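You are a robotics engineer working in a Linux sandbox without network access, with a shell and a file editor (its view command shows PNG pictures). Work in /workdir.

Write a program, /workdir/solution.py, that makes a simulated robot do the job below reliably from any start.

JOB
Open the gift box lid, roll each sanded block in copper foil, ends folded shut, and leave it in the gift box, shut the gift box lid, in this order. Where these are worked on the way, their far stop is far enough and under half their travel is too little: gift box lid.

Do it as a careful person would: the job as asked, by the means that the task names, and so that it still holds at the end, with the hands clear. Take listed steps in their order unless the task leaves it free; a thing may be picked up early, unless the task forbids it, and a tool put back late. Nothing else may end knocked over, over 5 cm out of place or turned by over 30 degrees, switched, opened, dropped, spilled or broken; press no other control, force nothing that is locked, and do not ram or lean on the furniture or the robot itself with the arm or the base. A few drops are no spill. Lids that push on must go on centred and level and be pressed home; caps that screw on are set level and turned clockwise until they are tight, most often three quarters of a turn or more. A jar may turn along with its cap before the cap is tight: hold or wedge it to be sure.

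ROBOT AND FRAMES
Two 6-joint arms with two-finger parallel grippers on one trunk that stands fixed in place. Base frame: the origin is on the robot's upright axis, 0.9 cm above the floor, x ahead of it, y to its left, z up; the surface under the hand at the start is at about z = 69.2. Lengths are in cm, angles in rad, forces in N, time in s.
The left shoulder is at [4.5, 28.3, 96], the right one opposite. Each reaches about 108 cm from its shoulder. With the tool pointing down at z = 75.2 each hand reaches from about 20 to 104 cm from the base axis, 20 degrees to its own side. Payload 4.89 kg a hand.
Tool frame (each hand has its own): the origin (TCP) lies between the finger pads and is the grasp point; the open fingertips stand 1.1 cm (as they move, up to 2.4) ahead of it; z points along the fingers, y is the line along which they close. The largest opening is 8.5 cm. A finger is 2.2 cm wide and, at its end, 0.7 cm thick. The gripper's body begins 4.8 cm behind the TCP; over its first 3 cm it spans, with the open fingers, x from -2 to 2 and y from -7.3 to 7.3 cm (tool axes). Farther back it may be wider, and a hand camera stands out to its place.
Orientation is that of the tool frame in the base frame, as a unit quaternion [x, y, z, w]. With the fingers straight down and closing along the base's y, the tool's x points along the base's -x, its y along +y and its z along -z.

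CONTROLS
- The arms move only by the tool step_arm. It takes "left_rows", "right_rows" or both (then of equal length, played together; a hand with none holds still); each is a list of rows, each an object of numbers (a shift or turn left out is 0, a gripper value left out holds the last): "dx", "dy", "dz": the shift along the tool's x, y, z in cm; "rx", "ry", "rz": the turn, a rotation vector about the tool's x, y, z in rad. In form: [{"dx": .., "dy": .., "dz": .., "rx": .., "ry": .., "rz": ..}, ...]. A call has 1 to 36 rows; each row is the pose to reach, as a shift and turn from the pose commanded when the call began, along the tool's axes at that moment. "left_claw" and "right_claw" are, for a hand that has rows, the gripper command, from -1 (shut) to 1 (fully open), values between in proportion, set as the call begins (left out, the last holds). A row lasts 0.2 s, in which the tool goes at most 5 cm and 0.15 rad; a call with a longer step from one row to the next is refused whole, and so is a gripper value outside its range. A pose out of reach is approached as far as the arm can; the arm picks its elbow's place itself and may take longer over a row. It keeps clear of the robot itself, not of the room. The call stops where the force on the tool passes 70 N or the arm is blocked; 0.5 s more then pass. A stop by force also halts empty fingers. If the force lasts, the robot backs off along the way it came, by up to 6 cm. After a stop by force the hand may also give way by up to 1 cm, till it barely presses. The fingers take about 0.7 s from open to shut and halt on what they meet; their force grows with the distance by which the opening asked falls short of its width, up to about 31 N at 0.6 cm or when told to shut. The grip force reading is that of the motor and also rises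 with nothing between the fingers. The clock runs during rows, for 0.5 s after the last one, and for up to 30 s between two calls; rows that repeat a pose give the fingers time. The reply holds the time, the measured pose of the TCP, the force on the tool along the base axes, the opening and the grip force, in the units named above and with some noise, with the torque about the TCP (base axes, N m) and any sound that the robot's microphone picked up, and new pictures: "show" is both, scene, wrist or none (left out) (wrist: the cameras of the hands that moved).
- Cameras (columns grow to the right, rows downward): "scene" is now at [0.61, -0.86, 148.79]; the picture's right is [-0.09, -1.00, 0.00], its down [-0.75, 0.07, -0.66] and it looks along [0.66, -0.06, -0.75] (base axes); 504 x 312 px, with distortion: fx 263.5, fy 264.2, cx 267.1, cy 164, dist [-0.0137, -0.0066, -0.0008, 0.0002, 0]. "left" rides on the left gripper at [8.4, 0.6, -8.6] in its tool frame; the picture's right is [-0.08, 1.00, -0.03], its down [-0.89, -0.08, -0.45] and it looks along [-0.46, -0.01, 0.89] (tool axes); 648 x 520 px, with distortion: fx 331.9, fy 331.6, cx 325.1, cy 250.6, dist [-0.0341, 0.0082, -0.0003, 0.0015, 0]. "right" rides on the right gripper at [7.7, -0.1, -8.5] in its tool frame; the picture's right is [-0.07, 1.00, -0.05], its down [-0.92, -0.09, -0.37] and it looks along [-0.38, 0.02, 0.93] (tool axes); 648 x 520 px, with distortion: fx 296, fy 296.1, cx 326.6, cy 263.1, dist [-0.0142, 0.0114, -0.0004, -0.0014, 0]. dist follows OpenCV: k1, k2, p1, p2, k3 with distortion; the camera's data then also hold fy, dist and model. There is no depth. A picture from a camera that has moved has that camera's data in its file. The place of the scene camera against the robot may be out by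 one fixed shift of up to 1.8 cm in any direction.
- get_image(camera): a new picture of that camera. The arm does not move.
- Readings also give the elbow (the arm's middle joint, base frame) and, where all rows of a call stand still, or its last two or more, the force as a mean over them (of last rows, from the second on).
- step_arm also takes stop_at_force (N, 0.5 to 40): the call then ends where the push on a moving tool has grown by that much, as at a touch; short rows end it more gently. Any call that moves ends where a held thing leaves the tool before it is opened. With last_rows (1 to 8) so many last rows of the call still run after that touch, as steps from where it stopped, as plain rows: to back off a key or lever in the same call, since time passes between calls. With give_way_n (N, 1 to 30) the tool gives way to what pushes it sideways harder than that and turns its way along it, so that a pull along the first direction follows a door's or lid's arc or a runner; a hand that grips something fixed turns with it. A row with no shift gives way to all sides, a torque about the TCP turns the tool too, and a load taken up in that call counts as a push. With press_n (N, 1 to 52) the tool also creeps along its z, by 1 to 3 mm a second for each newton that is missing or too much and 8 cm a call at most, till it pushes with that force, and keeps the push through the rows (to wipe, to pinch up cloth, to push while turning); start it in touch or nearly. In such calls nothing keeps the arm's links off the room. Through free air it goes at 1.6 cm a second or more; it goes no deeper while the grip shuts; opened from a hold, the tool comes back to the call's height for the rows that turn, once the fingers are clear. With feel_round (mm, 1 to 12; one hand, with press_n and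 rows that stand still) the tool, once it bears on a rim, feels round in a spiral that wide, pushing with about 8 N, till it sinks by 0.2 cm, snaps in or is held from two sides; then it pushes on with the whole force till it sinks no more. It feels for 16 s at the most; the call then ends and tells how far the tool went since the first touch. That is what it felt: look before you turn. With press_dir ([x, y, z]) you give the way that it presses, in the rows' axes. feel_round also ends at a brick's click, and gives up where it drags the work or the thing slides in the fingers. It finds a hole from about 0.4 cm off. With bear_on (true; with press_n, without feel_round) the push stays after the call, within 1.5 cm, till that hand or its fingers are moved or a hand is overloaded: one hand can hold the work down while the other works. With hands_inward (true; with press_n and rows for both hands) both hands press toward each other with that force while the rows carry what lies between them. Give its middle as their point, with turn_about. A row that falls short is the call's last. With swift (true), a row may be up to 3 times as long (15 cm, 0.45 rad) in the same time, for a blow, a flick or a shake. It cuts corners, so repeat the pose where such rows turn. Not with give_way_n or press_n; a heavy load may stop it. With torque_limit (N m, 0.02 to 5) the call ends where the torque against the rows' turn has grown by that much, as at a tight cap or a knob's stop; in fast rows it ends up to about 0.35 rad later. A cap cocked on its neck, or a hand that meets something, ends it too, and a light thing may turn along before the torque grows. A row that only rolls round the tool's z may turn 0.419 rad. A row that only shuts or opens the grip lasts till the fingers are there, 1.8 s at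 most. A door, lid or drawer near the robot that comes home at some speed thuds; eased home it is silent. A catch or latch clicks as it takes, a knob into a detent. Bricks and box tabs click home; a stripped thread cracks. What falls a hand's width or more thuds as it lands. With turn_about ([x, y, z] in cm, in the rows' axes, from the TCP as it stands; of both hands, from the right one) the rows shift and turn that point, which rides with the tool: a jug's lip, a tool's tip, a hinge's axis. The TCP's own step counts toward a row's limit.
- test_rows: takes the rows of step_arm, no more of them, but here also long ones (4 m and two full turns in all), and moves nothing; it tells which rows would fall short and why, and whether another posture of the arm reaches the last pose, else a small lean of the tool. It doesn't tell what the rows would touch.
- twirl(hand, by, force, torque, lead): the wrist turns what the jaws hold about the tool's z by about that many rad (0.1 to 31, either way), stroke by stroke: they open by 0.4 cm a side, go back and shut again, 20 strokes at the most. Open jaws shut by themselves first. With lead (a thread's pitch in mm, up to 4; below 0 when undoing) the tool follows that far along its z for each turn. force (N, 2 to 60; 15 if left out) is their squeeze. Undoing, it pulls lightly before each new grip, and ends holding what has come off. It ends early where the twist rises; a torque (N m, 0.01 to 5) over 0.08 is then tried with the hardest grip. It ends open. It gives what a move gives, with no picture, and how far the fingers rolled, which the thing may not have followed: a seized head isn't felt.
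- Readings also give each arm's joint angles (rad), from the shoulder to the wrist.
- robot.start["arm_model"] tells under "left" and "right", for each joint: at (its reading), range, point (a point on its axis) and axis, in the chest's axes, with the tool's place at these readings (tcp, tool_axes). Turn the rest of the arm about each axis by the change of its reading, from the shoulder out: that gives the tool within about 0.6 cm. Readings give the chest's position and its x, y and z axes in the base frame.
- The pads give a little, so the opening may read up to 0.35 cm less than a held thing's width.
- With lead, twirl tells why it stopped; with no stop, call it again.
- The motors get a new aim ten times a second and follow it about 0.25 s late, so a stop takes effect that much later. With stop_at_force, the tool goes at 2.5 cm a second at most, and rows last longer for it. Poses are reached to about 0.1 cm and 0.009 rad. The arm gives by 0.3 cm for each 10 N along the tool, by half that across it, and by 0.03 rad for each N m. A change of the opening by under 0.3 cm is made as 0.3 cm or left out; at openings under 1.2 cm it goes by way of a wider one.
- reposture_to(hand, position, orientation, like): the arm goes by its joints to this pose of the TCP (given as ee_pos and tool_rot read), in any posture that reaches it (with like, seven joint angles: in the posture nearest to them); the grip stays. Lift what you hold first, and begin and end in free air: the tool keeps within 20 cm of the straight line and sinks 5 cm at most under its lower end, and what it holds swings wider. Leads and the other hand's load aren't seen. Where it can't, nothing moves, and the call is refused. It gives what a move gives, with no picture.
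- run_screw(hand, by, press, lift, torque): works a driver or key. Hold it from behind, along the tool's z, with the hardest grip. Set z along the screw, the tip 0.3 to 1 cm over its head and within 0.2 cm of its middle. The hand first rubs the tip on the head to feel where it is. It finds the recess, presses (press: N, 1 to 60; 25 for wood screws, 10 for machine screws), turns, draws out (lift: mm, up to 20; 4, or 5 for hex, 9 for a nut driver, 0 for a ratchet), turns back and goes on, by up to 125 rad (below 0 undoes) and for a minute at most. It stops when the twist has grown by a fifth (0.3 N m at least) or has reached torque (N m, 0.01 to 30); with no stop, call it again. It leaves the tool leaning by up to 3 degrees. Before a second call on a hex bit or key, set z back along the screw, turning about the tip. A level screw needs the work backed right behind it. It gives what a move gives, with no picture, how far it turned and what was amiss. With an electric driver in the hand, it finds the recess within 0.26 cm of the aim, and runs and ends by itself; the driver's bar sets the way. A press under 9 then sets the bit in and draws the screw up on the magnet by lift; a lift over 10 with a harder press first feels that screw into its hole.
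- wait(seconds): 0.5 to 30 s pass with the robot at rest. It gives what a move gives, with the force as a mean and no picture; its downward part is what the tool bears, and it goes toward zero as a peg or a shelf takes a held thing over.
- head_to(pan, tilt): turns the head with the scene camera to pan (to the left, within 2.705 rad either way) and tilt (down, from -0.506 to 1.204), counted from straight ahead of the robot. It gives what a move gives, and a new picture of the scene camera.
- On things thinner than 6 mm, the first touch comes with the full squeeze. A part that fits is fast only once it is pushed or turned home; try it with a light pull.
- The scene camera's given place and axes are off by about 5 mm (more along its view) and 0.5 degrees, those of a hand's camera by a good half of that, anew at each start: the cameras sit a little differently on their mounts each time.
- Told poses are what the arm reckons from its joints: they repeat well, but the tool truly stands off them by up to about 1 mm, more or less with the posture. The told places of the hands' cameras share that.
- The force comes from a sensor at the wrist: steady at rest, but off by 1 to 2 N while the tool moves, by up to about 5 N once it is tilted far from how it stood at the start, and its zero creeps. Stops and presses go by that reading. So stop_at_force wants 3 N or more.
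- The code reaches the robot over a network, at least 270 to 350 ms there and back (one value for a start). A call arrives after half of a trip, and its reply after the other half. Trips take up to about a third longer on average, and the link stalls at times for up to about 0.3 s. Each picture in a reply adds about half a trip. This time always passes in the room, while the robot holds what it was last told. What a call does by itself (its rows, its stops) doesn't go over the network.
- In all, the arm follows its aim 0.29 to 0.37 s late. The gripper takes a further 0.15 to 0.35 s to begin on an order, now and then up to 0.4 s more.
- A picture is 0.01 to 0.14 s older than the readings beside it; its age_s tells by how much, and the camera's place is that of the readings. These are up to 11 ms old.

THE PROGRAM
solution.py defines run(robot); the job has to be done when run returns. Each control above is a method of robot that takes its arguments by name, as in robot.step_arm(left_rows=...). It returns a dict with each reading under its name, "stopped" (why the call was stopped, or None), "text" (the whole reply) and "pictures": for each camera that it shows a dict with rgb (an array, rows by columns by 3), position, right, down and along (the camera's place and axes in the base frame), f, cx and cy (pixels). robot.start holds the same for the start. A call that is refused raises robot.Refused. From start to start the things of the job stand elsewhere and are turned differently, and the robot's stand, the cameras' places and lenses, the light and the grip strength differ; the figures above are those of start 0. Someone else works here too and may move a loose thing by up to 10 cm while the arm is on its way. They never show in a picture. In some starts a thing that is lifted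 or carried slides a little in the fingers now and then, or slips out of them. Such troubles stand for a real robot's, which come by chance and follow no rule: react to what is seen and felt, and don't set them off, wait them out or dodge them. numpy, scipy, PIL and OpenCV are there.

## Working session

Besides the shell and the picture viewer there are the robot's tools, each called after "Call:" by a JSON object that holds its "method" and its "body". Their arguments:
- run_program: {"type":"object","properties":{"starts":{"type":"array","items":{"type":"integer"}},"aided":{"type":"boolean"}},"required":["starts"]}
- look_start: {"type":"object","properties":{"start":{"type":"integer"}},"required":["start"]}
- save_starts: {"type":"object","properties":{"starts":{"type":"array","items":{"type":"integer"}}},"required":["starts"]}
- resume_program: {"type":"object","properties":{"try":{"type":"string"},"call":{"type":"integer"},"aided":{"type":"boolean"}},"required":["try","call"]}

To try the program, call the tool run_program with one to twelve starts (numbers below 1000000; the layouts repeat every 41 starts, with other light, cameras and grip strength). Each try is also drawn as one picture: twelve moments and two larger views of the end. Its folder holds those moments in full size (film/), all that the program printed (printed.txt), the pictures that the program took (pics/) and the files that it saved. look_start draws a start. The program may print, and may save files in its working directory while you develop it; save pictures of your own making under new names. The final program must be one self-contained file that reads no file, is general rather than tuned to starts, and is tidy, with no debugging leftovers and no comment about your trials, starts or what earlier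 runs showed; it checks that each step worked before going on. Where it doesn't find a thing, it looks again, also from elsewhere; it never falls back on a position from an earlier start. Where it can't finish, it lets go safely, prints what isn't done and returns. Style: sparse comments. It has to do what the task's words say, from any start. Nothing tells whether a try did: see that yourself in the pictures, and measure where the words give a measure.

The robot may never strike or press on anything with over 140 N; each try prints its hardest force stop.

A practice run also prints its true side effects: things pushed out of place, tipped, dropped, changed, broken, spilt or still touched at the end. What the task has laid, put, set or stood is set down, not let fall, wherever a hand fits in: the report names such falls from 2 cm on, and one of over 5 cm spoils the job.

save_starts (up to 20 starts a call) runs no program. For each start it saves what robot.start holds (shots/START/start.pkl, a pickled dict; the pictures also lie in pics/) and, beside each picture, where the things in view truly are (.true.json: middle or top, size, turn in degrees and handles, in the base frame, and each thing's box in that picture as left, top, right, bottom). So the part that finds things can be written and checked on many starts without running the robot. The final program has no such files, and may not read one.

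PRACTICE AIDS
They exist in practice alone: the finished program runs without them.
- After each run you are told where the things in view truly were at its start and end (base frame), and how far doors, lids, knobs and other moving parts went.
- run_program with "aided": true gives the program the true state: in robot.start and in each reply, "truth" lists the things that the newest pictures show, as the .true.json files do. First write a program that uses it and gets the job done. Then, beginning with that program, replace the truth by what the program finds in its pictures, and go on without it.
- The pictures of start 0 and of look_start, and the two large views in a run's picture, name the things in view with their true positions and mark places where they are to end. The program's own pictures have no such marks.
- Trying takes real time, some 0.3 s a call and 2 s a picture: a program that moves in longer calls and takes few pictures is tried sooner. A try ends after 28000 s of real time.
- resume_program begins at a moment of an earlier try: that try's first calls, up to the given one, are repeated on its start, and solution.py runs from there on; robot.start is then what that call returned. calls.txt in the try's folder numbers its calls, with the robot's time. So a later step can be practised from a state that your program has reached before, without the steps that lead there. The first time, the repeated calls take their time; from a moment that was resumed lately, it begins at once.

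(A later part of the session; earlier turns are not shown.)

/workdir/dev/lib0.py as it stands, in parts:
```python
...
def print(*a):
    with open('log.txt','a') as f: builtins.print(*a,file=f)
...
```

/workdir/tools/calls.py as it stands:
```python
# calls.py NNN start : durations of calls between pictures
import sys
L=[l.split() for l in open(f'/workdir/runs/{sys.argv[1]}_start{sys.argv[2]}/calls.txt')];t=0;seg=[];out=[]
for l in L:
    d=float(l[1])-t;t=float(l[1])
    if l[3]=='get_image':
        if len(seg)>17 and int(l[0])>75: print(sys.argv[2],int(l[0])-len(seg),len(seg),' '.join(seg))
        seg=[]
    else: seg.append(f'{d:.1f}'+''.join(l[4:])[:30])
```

Call:
{"method": "run_program", "body": {"starts": [5748,5751,5753,5754,5756,5757,5758,5759,5760,5761,5762,5763]}}

```text
start 5748: the program ran to its end; ended at 736 s after 278 calls; force stops 0; side effects: none; picture: runs/085_start5748/film.png
truly, at the start (base frame, cm): gift box lid middle [82.4, 12.2, 75.7], turned to -0.0 degrees (shut 0.0, open 175.0); gift box top [82.3, 12.2, 70.6], turned 123.0 degrees; copper foil sheet middle [54.7, 21.9, 70.4], its own corners [[45.8, 30.9, 70.6], [46.7, 12.0, 70.6], [63.7, 12.8, 70.6], [62.8, 31.7, 70.6]], 100% lying open; copper foil sheet middle [55.9, -1.1, 70.4], its own corners [[47.0, 8.0, 70.6], [47.9, -11.0, 70.6], [64.8, -10.2, 70.6], [63.9, 8.8, 70.6]], 100% lying open; sanded block middle [70.7, 32.0, 71.2], turned 98.0 degrees; sanded block middle [81.5, -13.3, 71.2], turned 70.0 degrees
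truly, at the end (base frame, cm): gift box lid middle [82.5, 12.0, 75.7], turned to -0.0 degrees (shut 0.0, open 175.0); gift box top [82.6, 12.0, 70.6], turned -90.0 degrees; copper foil sheet middle [79.6, 12.0, 71.7], its own corners [[80.1, 18.3, 70.9], [80.0, 5.6, 71.5], [80.0, 3.7, 71.1], [80.0, 20.2, 70.8]], 15% lying open; copper foil sheet middle [85.3, 11.6, 71.7], its own corners [[85.3, 19.1, 71.2], [85.5, 4.9, 71.7], [85.4, 3.3, 71.2], [85.4, 19.8, 70.7]], 14% lying open; gift box middle [82.4, 12.0, 72.7], turned -90.0 degrees
truly, parts that move: gift box lid turns from 0 (shut) to 175 (open) degrees: -0 at the start, -0 to 175 on the way, -0 at the end

start 5751: the program ran to its end; ended at 777 s after 288 calls; force stops 0; side effects: none; picture: runs/085_start5751/film.png
truly, at the start (base frame, cm): gift box lid middle [79.8, 18.4, 75.2], turned to -0.0 degrees (shut 0.0, open 175.0); gift box top [79.7, 18.3, 70.2], turned 144.0 degrees; copper foil sheet middle [56.4, -3.1, 69.9], its own corners [[43.8, -4.5, 70.2], [59.2, -15.6, 70.2], [69.1, -1.8, 70.2], [53.7, 9.3, 70.2]], 100% lying open; copper foil sheet middle [75.1, -16.5, 69.9], its own corners [[62.5, -17.9, 70.2], [77.9, -29.0, 70.2], [87.8, -15.2, 70.2], [72.4, -4.1, 70.2]], 100% lying open; sanded block middle [48.7, 15.9, 70.8], turned 68.0 degrees; sanded block middle [99.6, -5.1, 70.8], turned -28.0 degrees
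truly, at the end (base frame, cm): gift box lid middle [79.7, 18.0, 75.2], turned to -0.0 degrees (shut 0.0, open 175.0); gift box top [79.8, 18.0, 70.2], turned -91.0 degrees; copper foil sheet middle [82.4, 17.8, 71.3], its own corners [[82.9, 25.5, 71.1], [82.4, 10.3, 71.3], [82.8, 9.3, 70.3], [82.6, 26.5, 70.3]], 15% lying open; copper foil sheet middle [76.8, 18.2, 71.3], its own corners [[77.1, 24.1, 71.1], [77.0, 11.4, 71.9], [76.8, 10.0, 70.5], [77.0, 26.6, 70.3]], 14% lying open; gift box middle [79.6, 18.0, 72.2], turned -91.0 degrees
truly, parts that move: gift box lid turns from 0 (shut) to 175 (open) degrees: -0 at the start, -0 to 175 on the way, -0 at the end

start 5753: the program ran to its end; ended at 785 s after 300 calls; force stops 0; side effects: none; picture: runs/085_start5753/film.png
truly, at the start (base frame, cm): gift box lid middle [83.9, -10.3, 76.1], turned to -0.0 degrees (shut 0.0, open 175.0); gift box top [83.9, -10.4, 71.0], turned 146.0 degrees; copper foil sheet middle [74.7, 14.0, 70.7], its own corners [[73.1, 26.6, 71.0], [62.3, 11.1, 71.0], [76.2, 1.4, 71.0], [87.1, 17.0, 71.0]], 100% lying open; copper foil sheet middle [61.6, -4.9, 70.7], its own corners [[60.1, 7.7, 71.0], [49.2, -7.8, 71.0], [63.1, -17.5, 71.0], [74.0, -2.0, 71.0]], 100% lying open; sanded block middle [85.4, 22.8, 71.6], turned -34.0 degrees; sanded block middle [75.1, -28.2, 71.6], turned -170.0 degrees
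truly, at the end (base frame, cm): gift box lid middle [86.1, -12.2, 76.1], turned to -0.0 degrees (shut 0.0, open 175.0); gift box top [86.2, -12.2, 71.0], turned -89.0 degrees; copper foil sheet middle [83.9, -12.3, 72.2], its own corners [[83.7, -18.2, 71.5], [82.8, -6.1, 72.6], [83.8, -4.1, 71.2], [84.0, -20.6, 71.1]], 16% lying open; copper foil sheet middle [89.4, -12.0, 72.2], its own corners [[89.3, -18.1, 72.3], [88.9, -6.0, 72.3], [89.7, -3.6, 71.1], [89.5, -19.7, 71.1]], 16% lying open; sanded block middle [89.1, -12.2, 72.2], turned -88.0 degrees; gift box middle [86.0, -12.2, 73.0], turned -89.0 degrees
truly, parts that move: gift box lid turns from 0 (shut) to 175 (open) degrees: -0 at the start, -0 to 175 on the way, -0 at the end

start 5754: the program ran to its end; ended at 745 s after 277 calls; force stops 0; side effects: none; picture: runs/085_start5754/film.png
truly, at the start (base frame, cm): gift box lid middle [75.3, -16.2, 75.5], turned to -0.0 degrees (shut 0.0, open 175.0); gift box top [75.4, -16.3, 70.4], turned -114.0 degrees; copper foil sheet middle [57.5, 5.1, 70.2], its own corners [[51.0, 16.0, 70.4], [47.5, -2.7, 70.4], [64.1, -5.8, 70.4], [67.6, 12.8, 70.4]], 100% lying open; copper foil sheet middle [53.4, -17.6, 70.2], its own corners [[46.8, -6.7, 70.4], [43.3, -25.3, 70.4], [60.0, -28.5, 70.4], [63.5, -9.8, 70.4]], 100% lying open; sanded block middle [80.6, 13.7, 71.0], turned 64.0 degrees; sanded block middle [69.1, -33.7, 71.0], turned 71.0 degrees
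truly, at the end (base frame, cm): gift box lid middle [75.3, -16.4, 75.5], turned to -0.0 degrees (shut 0.0, open 175.0); gift box top [75.3, -16.4, 70.4], turned -99.0 degrees; copper foil sheet middle [78.3, -17.0, 71.5], its own corners [[76.2, -23.3, 71.3], [79.5, -10.8, 70.7], [79.8, -8.8, 70.8], [76.3, -24.8, 70.5]], 17% lying open; copper foil sheet middle [73.0, -15.9, 71.7], its own corners [[72.9, -21.8, 71.2], [72.9, -8.8, 72.1], [74.5, -8.1, 70.9], [72.2, -23.9, 70.9]], 19% lying open; sanded block middle [78.0, -17.1, 71.6], turned -100.0 degrees; gift box middle [75.2, -16.3, 72.4], turned -99.0 degrees
truly, parts that move: gift box lid turns from 0 (shut) to 175 (open) degrees: -0 at the start, -0 to 175 on the way, -0 at the end

start 5756: the program ran to its end; ended at 770 s after 284 calls; force stops 0; side effects: none; picture: runs/085_start5756/film.png
truly, at the start (base frame, cm): gift box lid middle [61.3, 4.0, 75.7], turned to -0.0 degrees (shut 0.0, open 175.0); gift box top [61.4, 4.0, 70.6], turned -123.0 degrees; copper foil sheet middle [34.8, 13.2, 70.3], its own corners [[25.3, 21.6, 70.6], [27.5, 2.7, 70.6], [44.3, 4.7, 70.6], [42.1, 23.6, 70.6]], 100% lying open; copper foil sheet middle [37.5, -9.7, 70.3], its own corners [[28.0, -1.2, 70.6], [30.2, -20.1, 70.6], [47.0, -18.2, 70.6], [44.8, 0.7, 70.6]], 100% lying open; sanded block middle [48.7, 21.9, 71.1], turned 65.0 degrees; sanded block middle [56.8, -16.9, 71.1], turned -105.0 degrees; gift box middle [61.2, 4.1, 72.6], turned -123.0 degrees
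truly, at the end (base frame, cm): gift box lid middle [69.6, 4.0, 75.7], turned to -0.0 degrees (shut 0.0, open 175.0); gift box top [69.7, 4.0, 70.6], turned -91.0 degrees; copper foil sheet middle [66.7, 3.8, 71.7], its own corners [[67.6, 10.0, 71.2], [66.9, -2.8, 71.7], [66.9, -4.9, 71.1], [67.4, 11.1, 71.2]], 14% lying open; copper foil sheet middle [72.7, 4.0, 71.6], its own corners [[72.2, -2.3, 71.2], [72.3, 10.3, 72.2], [72.2, 12.2, 71.3], [72.7, -4.0, 71.0]], 15% lying open; gift box middle [69.5, 4.0, 72.6], turned -91.0 degrees
truly, parts that move: gift box lid turns from 0 (shut) to 175 (open) degrees: -0 at the start, -0 to 175 on the way, -0 at the end

start 5757: the program ran to its end; ended at 708 s after 277 calls; force stops 0; side effects: none; picture: runs/085_start5757/film.png
truly, at the start (base frame, cm): gift box lid middle [84.2, 4.0, 75.4], turned to -0.0 degrees (shut 0.0, open 175.0); gift box top [84.1, 4.1, 70.3], turned 40.0 degrees; copper foil sheet middle [62.4, 15.0, 70.1], its own corners [[54.9, 25.2, 70.3], [53.0, 6.3, 70.3], [69.9, 4.7, 70.3], [71.7, 23.6, 70.3]], 100% lying open; copper foil sheet middle [60.2, -7.9, 70.1], its own corners [[52.7, 2.3, 70.3], [50.9, -16.6, 70.3], [67.8, -18.2, 70.3], [69.6, 0.7, 70.3]], 100% lying open; sanded block middle [80.1, 32.6, 71.0], turned 141.0 degrees; sanded block middle [76.5, -12.0, 71.0], turned 161.0 degrees
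truly, at the end (base frame, cm): gift box lid middle [84.0, 5.7, 75.4], turned to -0.0 degrees (shut 0.0, open 175.0); gift box top [84.1, 5.7, 70.3], turned -91.0 degrees; copper foil sheet middle [86.6, 6.1, 71.5], its own corners [[87.1, 12.0, 71.1], [87.2, -0.6, 71.2], [86.9, -2.1, 70.9], [87.0, 14.5, 70.5]], 15% lying open; copper foil sheet middle [81.2, 5.7, 71.4], its own corners [[81.7, 13.3, 70.6], [81.3, -1.0, 71.3], [81.9, -2.9, 70.5], [82.0, 14.1, 70.5]], 15% lying open; gift box middle [83.9, 5.7, 72.4], turned -91.0 degrees
truly, parts that move: gift box lid turns from 0 (shut) to 175 (open) degrees: -0 at the start, -0 to 175 on the way, -0 at the end

start 5758: the program ran to its end; ended at 825 s after 305 calls; force stops 0; side effects: none; picture: runs/085_start5758/film.png
truly, at the start (base frame, cm): gift box lid middle [80.7, -0.4, 76.5], turned to -0.0 degrees (shut 0.0, open 175.0); gift box top [80.8, -0.4, 71.5], turned -99.0 degrees; copper foil sheet middle [66.5, 15.4, 71.2], its own corners [[59.8, 26.3, 71.5], [56.5, 7.6, 71.5], [73.2, 4.6, 71.5], [76.5, 23.3, 71.5]], 100% lying open; copper foil sheet middle [62.5, -7.2, 71.2], its own corners [[55.8, 3.6, 71.5], [52.5, -15.1, 71.5], [69.2, -18.1, 71.5], [72.5, 0.6, 71.5]], 100% lying open; sanded block middle [83.6, 17.0, 72.1], turned 152.0 degrees; sanded block middle [73.1, -23.4, 72.1], turned 57.0 degrees
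truly, at the end (base frame, cm): gift box lid middle [84.9, -0.4, 76.5], turned to -0.0 degrees (shut 0.0, open 175.0); gift box top [85.0, -0.4, 71.5], turned -90.0 degrees; copper foil sheet middle [87.5, -0.3, 72.6], its own corners [[88.5, 5.9, 71.7], [88.0, -7.0, 72.4], [88.0, -8.8, 71.8], [88.6, 7.6, 71.6]], 16% lying open; copper foil sheet middle [82.5, -0.4, 72.5], its own corners [[82.2, -7.9, 71.6], [81.9, 6.7, 72.3], [82.1, 7.7, 71.6], [83.2, -7.0, 71.7]], 17% lying open; gift box middle [84.8, -0.4, 73.5], turned -90.0 degrees
truly, parts that move: gift box lid turns from 0 (shut) to 175 (open) degrees: -0 at the start, -0 to 175 on the way, -0 at the end

start 5759: the program ran to its end; ended at 759 s after 286 calls; force stops 0; side effects: none; picture: runs/085_start5759/film.png
truly, at the start (base frame, cm): gift box lid middle [85.4, 4.5, 75.5], turned to -0.0 degrees (shut 0.0, open 175.0); gift box top [85.3, 4.5, 70.4], turned 115.0 degrees; copper foil sheet middle [61.2, 17.1, 70.2], its own corners [[51.5, 25.3, 70.4], [54.1, 6.5, 70.4], [70.9, 8.8, 70.4], [68.3, 27.6, 70.4]], 100% lying open; copper foil sheet middle [64.4, -5.7, 70.2], its own corners [[54.7, 2.5, 70.4], [57.3, -16.3, 70.4], [74.1, -14.0, 70.4], [71.5, 4.9, 70.4]], 100% lying open; sanded block middle [86.7, 22.0, 71.0], turned 163.0 degrees; sanded block middle [82.1, -15.2, 71.0], turned -8.0 degrees
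truly, at the end (base frame, cm): gift box lid middle [85.5, 4.3, 75.5], turned to -0.0 degrees (shut 0.0, open 175.0); gift box top [85.6, 4.3, 70.4], turned -91.0 degrees; copper foil sheet middle [82.7, 4.5, 71.5], its own corners [[82.8, 11.3, 70.7], [83.0, -2.1, 71.8], [83.2, -3.6, 70.6], [82.2, 12.6, 70.8]], 14% lying open; copper foil sheet middle [88.3, 4.3, 71.4], its own corners [[88.8, 12.1, 71.9], [88.2, -3.2, 71.3], [88.8, -4.6, 70.6], [88.4, 12.5, 70.6]], 15% lying open; gift box middle [85.4, 4.3, 72.5], turned -91.0 degrees
truly, parts that move: gift box lid turns from 0 (shut) to 175 (open) degrees: -0 at the start, -0 to 175 on the way, -0 at the end

start 5760: the program ran to its end; ended at 717 s after 273 calls; force stops 0; side effects: none; picture: runs/085_start5760/film.png
truly, at the start (base frame, cm): gift box lid middle [71.9, 6.6, 75.3], turned to -0.0 degrees (shut 0.0, open 175.0); gift box top [72.0, 6.6, 70.2], turned -83.0 degrees; copper foil sheet middle [49.5, 20.6, 70.0], its own corners [[40.7, 29.8, 70.2], [41.3, 10.8, 70.2], [58.2, 11.4, 70.2], [57.6, 30.4, 70.2]], 100% lying open; copper foil sheet middle [50.3, -2.4, 70.0], its own corners [[41.5, 6.9, 70.2], [42.1, -12.1, 70.2], [59.1, -11.6, 70.2], [58.4, 7.4, 70.2]], 100% lying open; sanded block middle [55.8, 35.5, 70.8], turned -14.0 degrees; sanded block middle [65.9, -14.5, 70.8], turned 0.0 degrees; gift box middle [71.8, 6.6, 72.3], turned -83.0 degrees
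truly, at the end (base frame, cm): gift box lid middle [76.0, 6.8, 75.3], turned to -0.0 degrees (shut 0.0, open 175.0); gift box top [76.1, 6.8, 70.2], turned -83.0 degrees; copper foil sheet middle [73.2, 6.5, 71.4], its own corners [[72.7, 12.7, 71.6], [74.4, 0.9, 71.3], [74.5, -1.6, 70.9], [72.4, 14.1, 70.3]], 15% lying open; copper foil sheet middle [78.7, 7.0, 71.2], its own corners [[78.1, 14.0, 71.0], [79.9, 0.1, 71.5], [79.9, -1.5, 70.3], [78.6, 15.5, 70.3]], 15% lying open; gift box middle [75.9, 6.8, 72.3], turned -83.0 degrees
truly, parts that move: gift box lid turns from 0 (shut) to 175 (open) degrees: -0 at the start, -0 to 175 on the way, -0 at the end

start 5761: the program ran to its end; ended at 735 s after 280 calls; force stops 0; side effects: none; picture: runs/085_start5761/film.png
truly, at the start (base frame, cm): gift box lid middle [88.5, 4.8, 75.6], turned to -0.0 degrees (shut 0.0, open 175.0); gift box top [88.4, 4.8, 70.5], turned 76.0 degrees; copper foil sheet middle [67.6, 10.9, 70.3], its own corners [[59.6, 20.8, 70.5], [58.8, 1.8, 70.5], [75.7, 1.1, 70.5], [76.5, 20.0, 70.5]], 100% lying open; copper foil sheet middle [66.7, -12.1, 70.3], its own corners [[58.7, -2.2, 70.5], [57.9, -21.2, 70.5], [74.8, -21.9, 70.5], [75.6, -2.9, 70.5]], 100% lying open; sanded block middle [84.0, 23.3, 71.1], turned 123.0 degrees; sanded block middle [92.4, -22.6, 71.1], turned 92.0 degrees; gift box middle [88.6, 4.8, 72.6], turned 76.0 degrees
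truly, at the end (base frame, cm): gift box lid middle [86.3, 4.2, 75.6], turned to -0.0 degrees (shut 0.0, open 175.0); gift box top [86.4, 4.2, 70.5], turned -91.0 degrees; copper foil sheet middle [89.0, 4.1, 71.5], its own corners [[89.4, 10.9, 71.2], [89.0, -2.6, 71.1], [88.7, -4.2, 70.6], [90.2, 12.7, 70.6]], 15% lying open; copper foil sheet middle [83.3, 4.5, 71.6], its own corners [[83.5, 11.8, 72.2], [83.7, -1.6, 71.7], [83.9, -3.9, 71.2], [83.8, 12.6, 70.6]], 14% lying open; gift box middle [86.2, 4.2, 72.6], turned -91.0 degrees
truly, parts that move: gift box lid turns from 0 (shut) to 175 (open) degrees: -0 at the start, -0 to 175 on the way, -0 at the end

start 5762: the program ran to its end; ended at 729 s after 281 calls; force stops 0; side effects: none; picture: runs/085_start5762/film.png
truly, at the start (base frame, cm): gift box lid middle [82.4, 16.3, 75.5], turned to -0.0 degrees (shut 0.0, open 175.0); gift box top [82.5, 16.3, 70.5], turned -82.0 degrees; copper foil sheet middle [56.6, 14.8, 70.2], its own corners [[46.9, 23.0, 70.5], [49.4, 4.2, 70.5], [66.2, 6.5, 70.5], [63.7, 25.4, 70.5]], 100% lying open; copper foil sheet middle [59.7, -8.0, 70.2], its own corners [[50.0, 0.3, 70.5], [52.6, -18.5, 70.5], [69.4, -16.3, 70.5], [66.8, 2.6, 70.5]], 100% lying open; sanded block middle [67.5, 18.3, 71.1], turned -80.0 degrees; sanded block middle [76.1, -3.4, 71.1], turned -156.0 degrees
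truly, at the end (base frame, cm): gift box lid middle [82.4, 16.3, 75.5], turned to -0.0 degrees (shut 0.0, open 175.0); gift box top [82.5, 16.3, 70.5], turned -92.0 degrees; copper foil sheet middle [79.6, 16.8, 71.6], its own corners [[80.1, 23.1, 70.9], [79.3, 10.6, 71.1], [79.7, 8.6, 70.7], [80.3, 25.2, 70.6]], 15% lying open; copper foil sheet middle [85.2, 16.5, 71.6], its own corners [[85.6, 23.9, 71.4], [85.0, 10.2, 70.9], [85.4, 8.5, 70.9], [85.9, 24.9, 70.7]], 15% lying open; gift box middle [82.3, 16.3, 72.5], turned -92.0 degrees
truly, parts that move: gift box lid turns from 0 (shut) to 175 (open) degrees: -0 at the start, -0 to 175 on the way, -0 at the end

start 5763: the program ran to its end; ended at 734 s after 271 calls; force stops 0; side effects: none; picture: runs/085_start5763/film.png
truly, at the start (base frame, cm): gift box lid middle [76.7, 1.5, 75.4], turned to -0.0 degrees (shut 0.0, open 175.0); gift box top [76.8, 1.4, 70.3], turned -142.0 degrees; copper foil sheet middle [54.1, 11.0, 70.1], its own corners [[45.8, 20.7, 70.3], [45.5, 1.7, 70.3], [62.4, 1.4, 70.3], [62.7, 20.4, 70.3]], 100% lying open; copper foil sheet middle [53.8, -12.0, 70.1], its own corners [[45.5, -2.3, 70.3], [45.2, -21.3, 70.3], [62.1, -21.6, 70.3], [62.4, -2.6, 70.3]], 100% lying open; sanded block middle [70.1, 22.7, 70.9], turned -151.0 degrees; sanded block middle [73.6, -19.2, 70.9], turned -138.0 degrees
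truly, at the end (base frame, cm): gift box lid middle [76.7, 1.2, 75.4], turned to -0.0 degrees (shut 0.0, open 175.0); gift box top [76.8, 1.2, 70.3], turned -90.0 degrees; copper foil sheet middle [79.3, 1.3, 71.5], its own corners [[80.5, 7.1, 71.5], [79.7, -5.3, 71.6], [79.8, -6.7, 70.8], [80.0, 9.5, 70.4]], 14% lying open; copper foil sheet middle [74.3, 1.2, 71.5], its own corners [[74.1, -5.4, 70.7], [73.8, 7.5, 71.3], [74.0, 9.4, 70.4], [74.9, -5.1, 70.7]], 15% lying open; gift box middle [76.6, 1.2, 72.4], turned -90.0 degrees
truly, parts that move: gift box lid turns from 0 (shut) to 175 (open) degrees: -0 at the start, -0 to 175 on the way, -0 at the end
```

```bash
cd /workdir; for d in runs/085_*; do echo "$d: $(cat $d/printed.txt | tr '\n' ' ' | cut -c1-300)"; done; cat tools/inbox.py tools/insp.py; ls runs/085_start5753 runs/085_start5753/pics | head -100
```

```text
runs/085_start5748: 
runs/085_start5751: 
runs/085_start5753: 
runs/085_start5754: 
runs/085_start5756: 
runs/085_start5757: 
runs/085_start5758: 
runs/085_start5759: 
runs/085_start5760: 
runs/085_start5761: 
runs/085_start5762: 
runs/085_start5763: 
# inbox.py NNN [starts]: last open-box picture per start, rectified
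import sys;sys.path.insert(0,'/workdir/tools')
from data import *
P={}
for f,c,T,pt in sorted(wrist('box',sys.argv[1]),key=lambda a:a[0]): P.setdefault(f.split('/')[0][9:],[]).append((c,pt))
cells=[]
for s in sys.argv[2].split(',') if len(sys.argv)>2 else P:
    c,pt=P[s][-3];v=View(c,pt);G=grid(pt+UP*2,11,.055)[60:340][::-1,::-1]
    im=np.dstack([v.sample(c['rgb'][...,k],G) for k in(2,1,0)]);im=np.ascontiguousarray((255*(im/np.percentile(im,97)).clip(0,1)**.7).astype(np.uint8))
    cv2.putText(im,s,(2,14),0,.5,(255,0,0));cells.append(im)
cells+=[cells[0]*0]*(-len(cells)%4)
cv2.imwrite('/tmp/m.png',np.vstack([np.hstack(cells[i:i+4]) for i in range(0,len(cells),4)]))
# insp.py NNN starts per_row : end views
import sys,glob,pickle,cv2,numpy as np
rows=[]
for s in sys.argv[2].split(','):
    r=[]
    for f in sorted(glob.glob(f'/workdir/runs/{sys.argv[1]}_start{s}/s*.pk')):
        c,pt,*_=pickle.load(open(f,'rb'));q=(pt-c['position'])@np.column_stack([c[k] for k in('right','down','along')]);k=c['f']/q[2]
        u,v=c['cx']+q[0]*k,c['cy']+q[1]*k;W,S=(360,20) if 'under' in f else (150,26)
        im=cv2.warpAffine(cv2.imread(f[:-2]+'png'),np.float32([[S/k,0,W/2-u*S/k],[0,S/k,75-v*S/k]]),(W,150),flags=cv2.INTER_CUBIC)
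        r.append(np.uint8(255*(im/np.percentile(im,99)).clip(0,1)**.55))
    im=np.hstack(r+[np.zeros((150,6,3),np.uint8)]);cv2.putText(im,s,(2,14),0,.5,(255,0,0));rows.append(im)
n=int(sys.argv[3]);W=max(r.shape[1] for r in rows);rows=[np.pad(r,((0,4),(0,W-r.shape[1]),(0,0))) for r in rows];rows+=[rows[0]*0]*(-len(rows)%n)
cv2.imwrite('/tmp/m.png',np.vstack([np.hstack(rows[i:i+n]) for i in range(0,len(rows),n)]))
runs/085_start5753:
calls.txt
film
film.png
pics
printed.txt
solution.py

runs/085_start5753/pics:
000_left.json
000_left.png
000_right.json
000_right.png
000_scene.json
000_scene.png
001_scene.json
001_scene.png
006_left.json
006_left.png
009_left.json
009_left.png
011_left.json
011_left.png
014_right.json
014_right.png
016_right.json
016_right.png
019_right.json
019_right.png
021_left.json
021_left.png
024_right.json
024_right.png
027_left.json
027_left.png
029_right.json
029_right.png
032_right.json
032_right.png
050_right.json
050_right.png
083_right.json
083_right.png
086_right.json
086_right.png
088_right.json
088_right.png
100_right.json
100_right.png
101_right.json
101_right.png
113_right.json
113_right.png
114_right.json
114_right.png
121_right.json
121_right.png
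122_right.json
122_right.png
135_right.json
135_right.png
162_right.json
162_right.png
179_left.json
179_left.png
197_right.json
197_right.png
201_right.json
201_right.png
204_right.json
204_right.png
206_right.json
206_right.png
208_right.json
208_right.png
219_right.json
219_right.png
221_left.json
221_left.png
223_left.json
223_left.png
234_left.json
234_left.png
235_left.json
235_left.png
242_left.json
242_left.png
243_left.json
243_left.png
254_left.json
254_left.png
280_left.json
280_left.png
296_left.json
296_left.png
316_right.json
316_right.png
320_left.json
320_left.png
322_left.json
```

```bash
cd /workdir; cat runs/085_start5753/pics/162_right.json; cat > tools/verify.py <<'E'
# verify.py NNN start,start,.. : per start the 4 last end views and the packed open box (final builds)
import sys,glob,json,cv2,numpy as np
def load(f):
    c=json.load(open(f));c['im']=cv2.imread(f[:-4]+'png');c['n']=int(f.split('/')[-1][:3]);c['cam']=f.split('_')[-1][:-5];return c
def tone(im): return np.ascontiguousarray(np.uint8(255*(im/np.percentile(im,98)).clip(0,1)**.6))
rows=[]
for s in sys.argv[2].split(','):
    P=[load(f) for f in sorted(glob.glob(f'/workdir/runs/{sys.argv[1]}_start{s}/pics/*.json')) if 'scene' not in f and 'true' not in f]
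    E=[c for c in P if abs(c['along'][1])>.75]
    last=[c for i,c in enumerate(E) if i+1==len(E) or E[i+1]['cam']!=c['cam'] or E[i+1]['n']-c['n']>40]
    cells=[]
    for c in last[-4:]:
        b,g,r=np.float32(cv2.GaussianBlur(c['im'],(0,0),2)).transpose(2,0,1)+6
        m=np.uint8(np.log(r/g)>.3);m[:,:200]=0;m[:,450:]=0;m[:100]=0
        n,l,st,ce=cv2.connectedComponentsWithStats(m);k=1+np.argmin(np.hypot(*(ce[1:]-(325,250)).T)+1e3*(st[1:,4]<1500))
        ys,xs=np.nonzero(l==k);v=ys.max()-35;u=xs[ys>v-10].mean()
        cells.append(tone(cv2.warpAffine(c['im'],np.float32([[1.4,0,105-u*1.4],[0,1.4,115-v*1.4]]),(210,210),flags=cv2.INTER_CUBIC)))
    cells+=[np.zeros((210,210,3),np.uint8)]*(4-len(cells))
    for c in(P[-3],P[-1]): cells.append(tone(c['im'][130:340,175:475]))
    im=np.hstack(cells);cv2.putText(im,f'{s} ({len(E)})',(2,14),0,.5,(255,0,0));rows.append(im)
cv2.imwrite('/tmp/m.png',np.vstack(rows))
E
python3 tools/verify.py 085 5748,5751,5753,5754,5756,5757
```

```text
{"position": [48.37, -3.2, 97.04], "right": [-0.0812, 0.9965, -0.0215], "down": [0.8777, 0.0816, 0.4722], "along": [0.4723, 0.0195, -0.8812], "f": 290.5, "cx": 330.4, "cy": 263.0, "fy": 291.0, "dist": [0.0039, 0.0034, -0.0003, -0.0002, 0], "model": "radial", "age_s": 0.048}
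```

View /tmp/m.png

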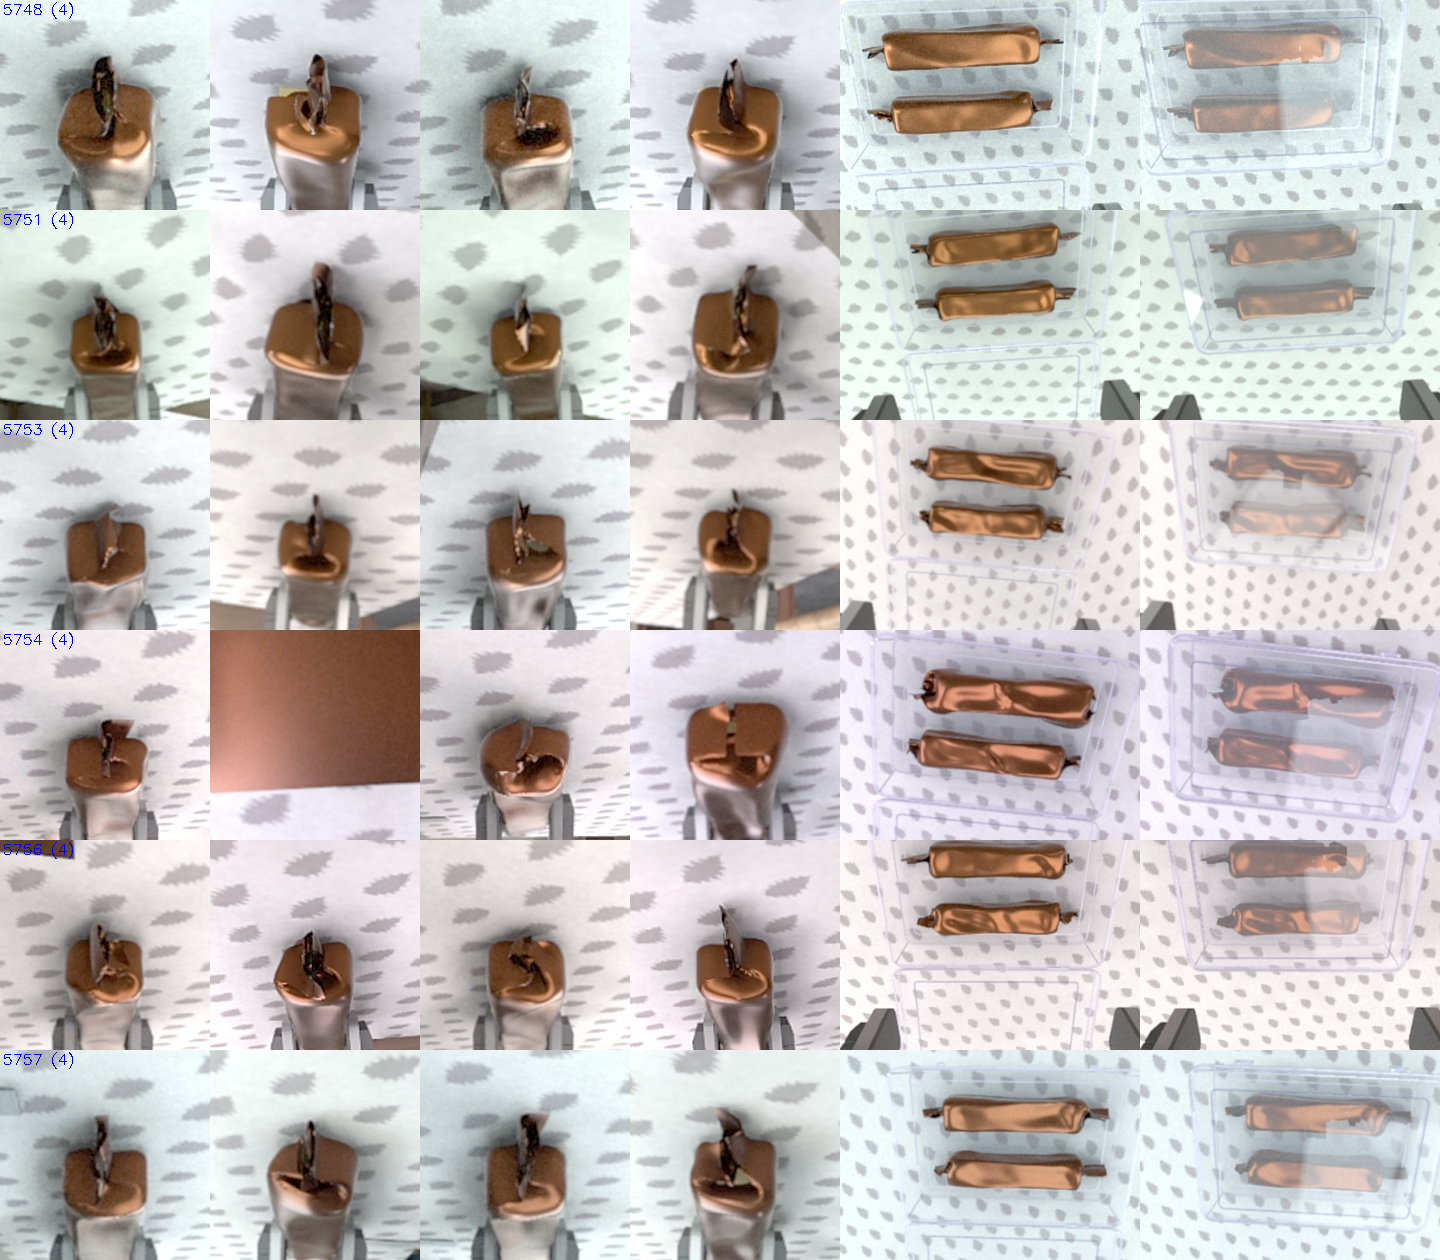

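```bash
cd /workdir; sed -i 's/1e3\*(st\[1:,4\]<1500)/1e3*(st[1:,4]<1500)/; s/m\[:100\]=0/m[:100]=0;m[330:]=0/' tools/verify.py; python3 tools/verify.py 085 5758,5759,5760,5761,5762,5763,5754; diff -q solution.py runs/085_start5748/solution.py
```

```text
(no output)
```

View /tmp/m.png

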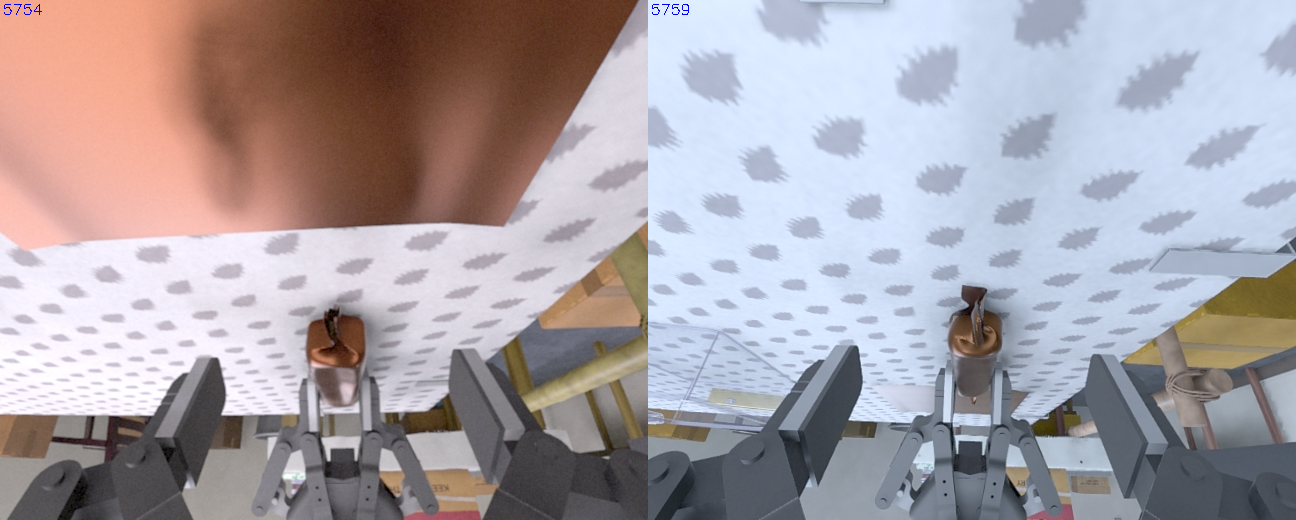

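```bash
cd /workdir; ls runs/085_start5753/film; python3 - <<'E'
import glob,json,cv2,numpy as np
cells=[]
for s in (5754,5759):
    E=[f for f in sorted(glob.glob(f'runs/085_start{s}/pics/*.json')) if 'scene' not in f and abs(json.load(open(f))['along'][1])>.75]
    im=cv2.imread(E[1][:-4]+'png');im=np.ascontiguousarray(np.uint8(255*(im/np.percentile(im,98)).clip(0,1)**.6));cv2.putText(im,str(s),(2,14),0,.5,(255,0,0));cells.append(im)
cv2.imwrite('/tmp/m.png',np.hstack(cells))
a=[cv2.imread(f'runs/085_start{s}/film.png') for s in (5753,5754)]
print(a[0].shape)
cv2.imwrite('/tmp/m2.png',np.vstack([i[int(i.shape[0]*.58):] for i in a]))
E
for s in 5753 5758; do echo == $s; python3 tools/calls.py 085 $s | cut -c1-900 | head -8; done
```

```text
00_0s.png
01_33s.png
02_62s.png
03_101s.png
04_133s.png
05_188s.png
06_238s.png
07_337s.png
08_421s.png
09_585s.png
10_684s.png
11_785s.png
(1000, 1280, 3)
== 5753
5753 105 22 4.0 2.1 2.7 2.0 4.5 2.8 2.9 5.1 2.6 3.3 5.7 1.8 3.4 5.8 2.4 3.2 5.1 1.8 3.3 2.4 2.5 4.7
5753 212 22 4.8 2.3 2.9 2.3 5.5 2.8 2.9 5.0 2.3 3.4 5.7 2.5 3.4 5.7 2.3 3.9 5.2 2.0 3.3 2.3 2.8 4.7
5753 250 18 1.6 2.7 2.6 3.1 1.8 2.9 2.4 1.7 2.1 2.0 1.8 2.7 1.1 1.2 1.5 2.3 1.6 2.0
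== 5758
5758 61 23 5.7 2.8 2.4 4.6 2.6 3.9 1.9 3.5 2.7 3.4 2.2 3.1 5.1 1.6 1.4 2.6 2.5 3.4 2.8 2.5 8.0 2.7 5.0
5758 117 22 4.8 2.2 2.8 2.5 5.4 2.9 3.0 5.0 2.5 3.4 5.9 2.5 3.4 5.8 2.7 3.4 5.3 2.1 3.5 3.0 2.6 4.8
5758 217 22 4.0 2.3 2.0 2.0 4.7 2.8 3.0 5.0 2.5 3.4 5.9 2.5 3.4 5.9 2.4 3.2 5.3 2.5 3.4 2.4 2.6 4.4
```

View /tmp/m.png

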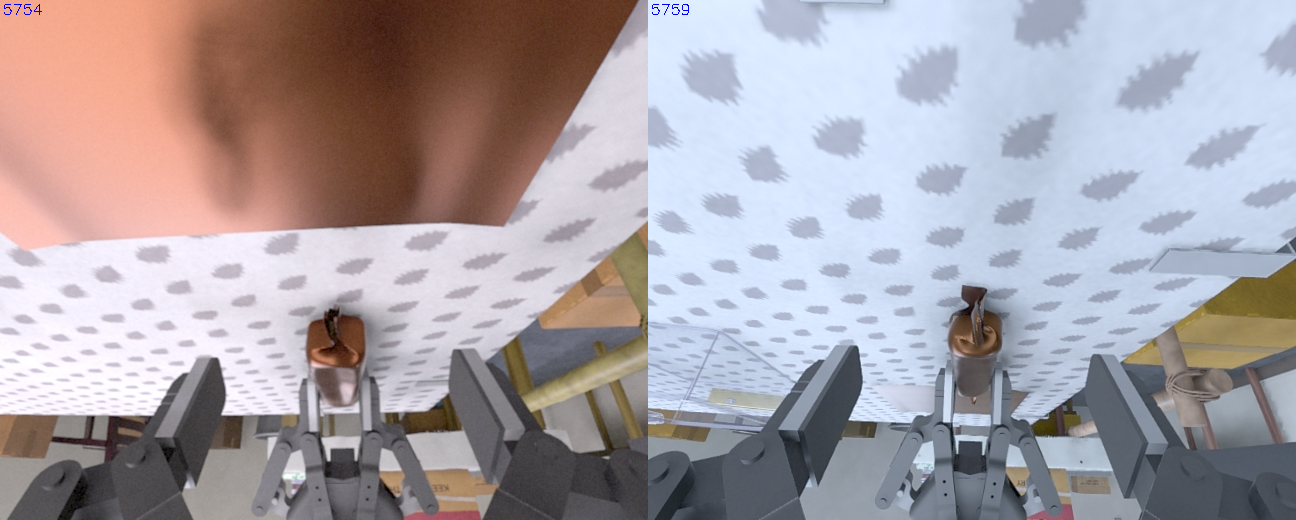

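View /tmp/m2.png

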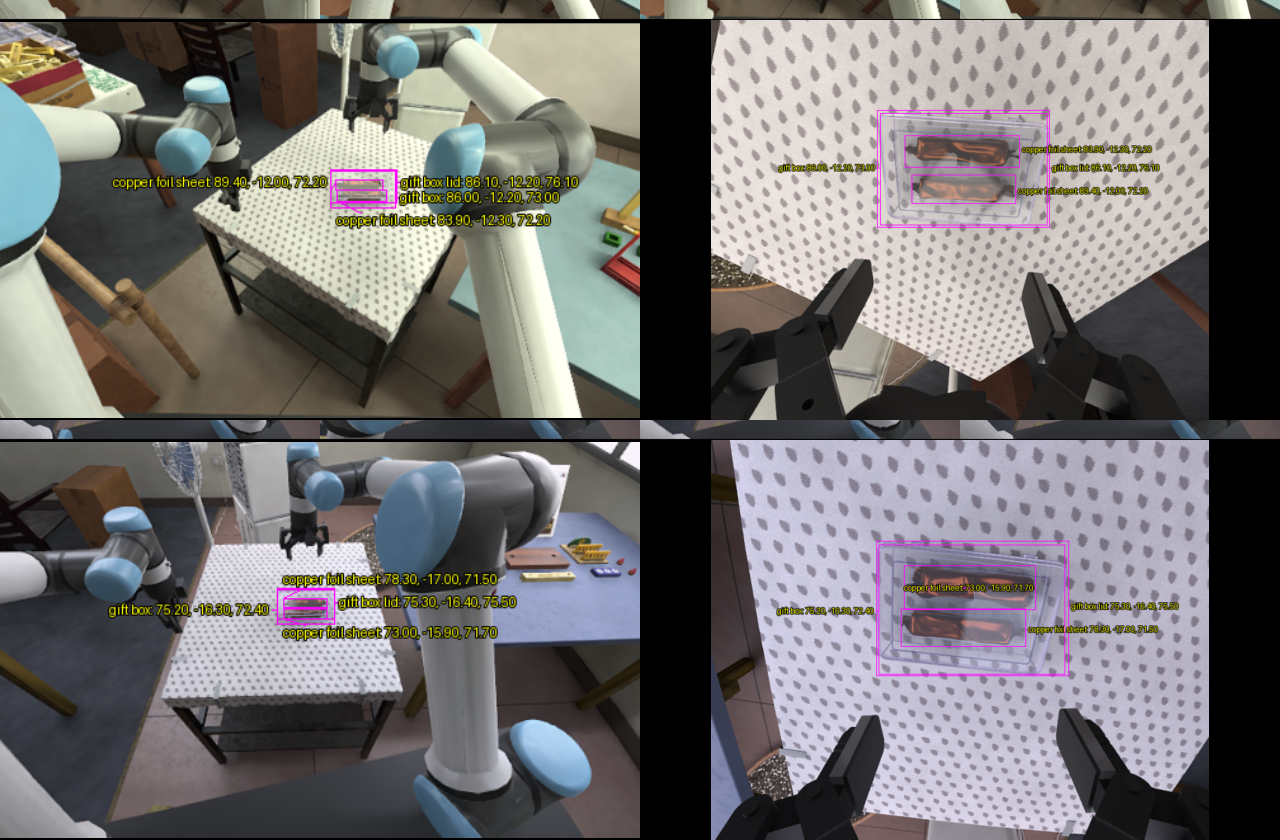

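```bash
cd /workdir; cat tools/calls.py; head -5 runs/085_start5758/calls.txt; for s in 5748 5751 5753 5754 5756 5757 5758 5759 5760 5761 5762 5763; do python3 tools/calls.py 085 $s | awk '{printf "%s@%s:%s  ", $1,$2,$3}'; echo; done; cmp solution.py runs/085_start5763/solution.py && echo same; grep -n '#' solution.py | cut -c1-170; python3 - <<'E'
import glob,cv2,numpy as np
cells=[]
for s in (5753,5758):
    F=[f for f in sorted(glob.glob(f'runs/085_start{s}/pics/*.png')) if 'scene' not in f and int(f.split('/')[-1][:3])>28]
    for f in F:
        im=cv2.resize(cv2.imread(f)[40:440,74:574],(160,128),interpolation=cv2.INTER_AREA);cv2.putText(im,f"{s}/{f.split('/')[-1][:3]}",(2,12),0,.4,(255,0,0));cells.append(im)
    cells+=[cells[0]*0]*(-len(cells)%9)
cv2.imwrite('/tmp/m.png',np.vstack([np.hstack(cells[i:i+9]) for i in range(0,len(cells),9)]))
E
```

```text
# calls.py NNN start : durations of calls between pictures
import sys
L=[l.split() for l in open(f'/workdir/runs/{sys.argv[1]}_start{sys.argv[2]}/calls.txt')];t=0;seg=[];out=[]
for l in L:
    d=float(l[1])-t;t=float(l[1])
    if l[3]=='get_image':
        if len(seg)>17 and int(l[0])>75: print(sys.argv[2],int(l[0])-len(seg),len(seg),' '.join(seg))
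        seg=[]
    else: seg.append(f'{d:.1f}'+''.join(l[4:])[:30])
1 0.2 s get_image
2 4.5 s step_arm
3 8.0 s step_arm
4 10.5 s step_arm
5 10.8 s get_image
5748@87:21  5748@193:21  
5751@94:21  5751@202:22  
5753@105:22  5753@212:22  5753@250:18  
5754@82:21  5754@188:21  5754@225:20  
5756@91:21  5756@199:21  
5757@89:22  5757@189:22  
5758@61:23  5758@117:22  5758@217:22  
5759@92:21  5759@200:22  
5760@82:21  5760@188:21  
5761@94:22  5761@194:22  
5762@82:21  5762@193:22  
5763@82:21  5763@119:18  5763@184:21  
same
14:PAD = np.array([1.1, 0.5])  # half section of the shut fingertips
15:CLEAR = 13.0                # travel height over the table
22:# ---------------------------------------------------------------- geometry
117:# ---------------------------------------------------------------- arms
228:        self.table = 69.5  # rough, till it has been felt
230:        self.carrier = None  # a hand whose loss of its load ends any move
253:                # Foil that slips off a finger ends the call too; the grip is checked later on.
284:            # Rows are relative, so the reckoned goal is drawn to the reading after each long free move.
306:# ---------------------------------------------------------------- sight
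308:BLOCK_SHAPE = 0.216  # width to length
310:# Box frame: origin under its middle, x toward the hinge, z up.
315:SLUMPED = 1.08  # tilt at which the box rests on its fallen lid
316:HEEL = 4.0      # how far the origin of a tipped box lies beyond the edge that it stands on
317:# The ways the box can rest, as its tilt and the lid's angle.
381:        # Burnt-out parts of the picture lose the camera's colour cast.
416:            # A side that faces the camera shows down to its lower edge.
671:# ---------------------------------------------------------------- the gift box
673:SQUEEZE = -0.55  # gap asked between a finger and the wall that it holds
674:LAG = 0.35       # tilt past upright that starts the lid
910:# ---------------------------------------------------------------- wrapping
911:# Sheet and parcel frames: x is the way the block rolls, y runs along the block.
913:FLAP = 4.2       # foil left before the block
914:SPAN = 2.6       # each hand's distance from the middle of the block while rolling
1177:        # The block next comes to lie on its grooved face, so the finger there has to reach well across the groove.
1247:# ---------------------------------------------------------------- the job
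1319:            # After a slip, the foil's outline shows about where the block lies and how much is still to be wound.
1340:        # Foil can lie askew round the block, so only a large shift means that the block has moved.
```

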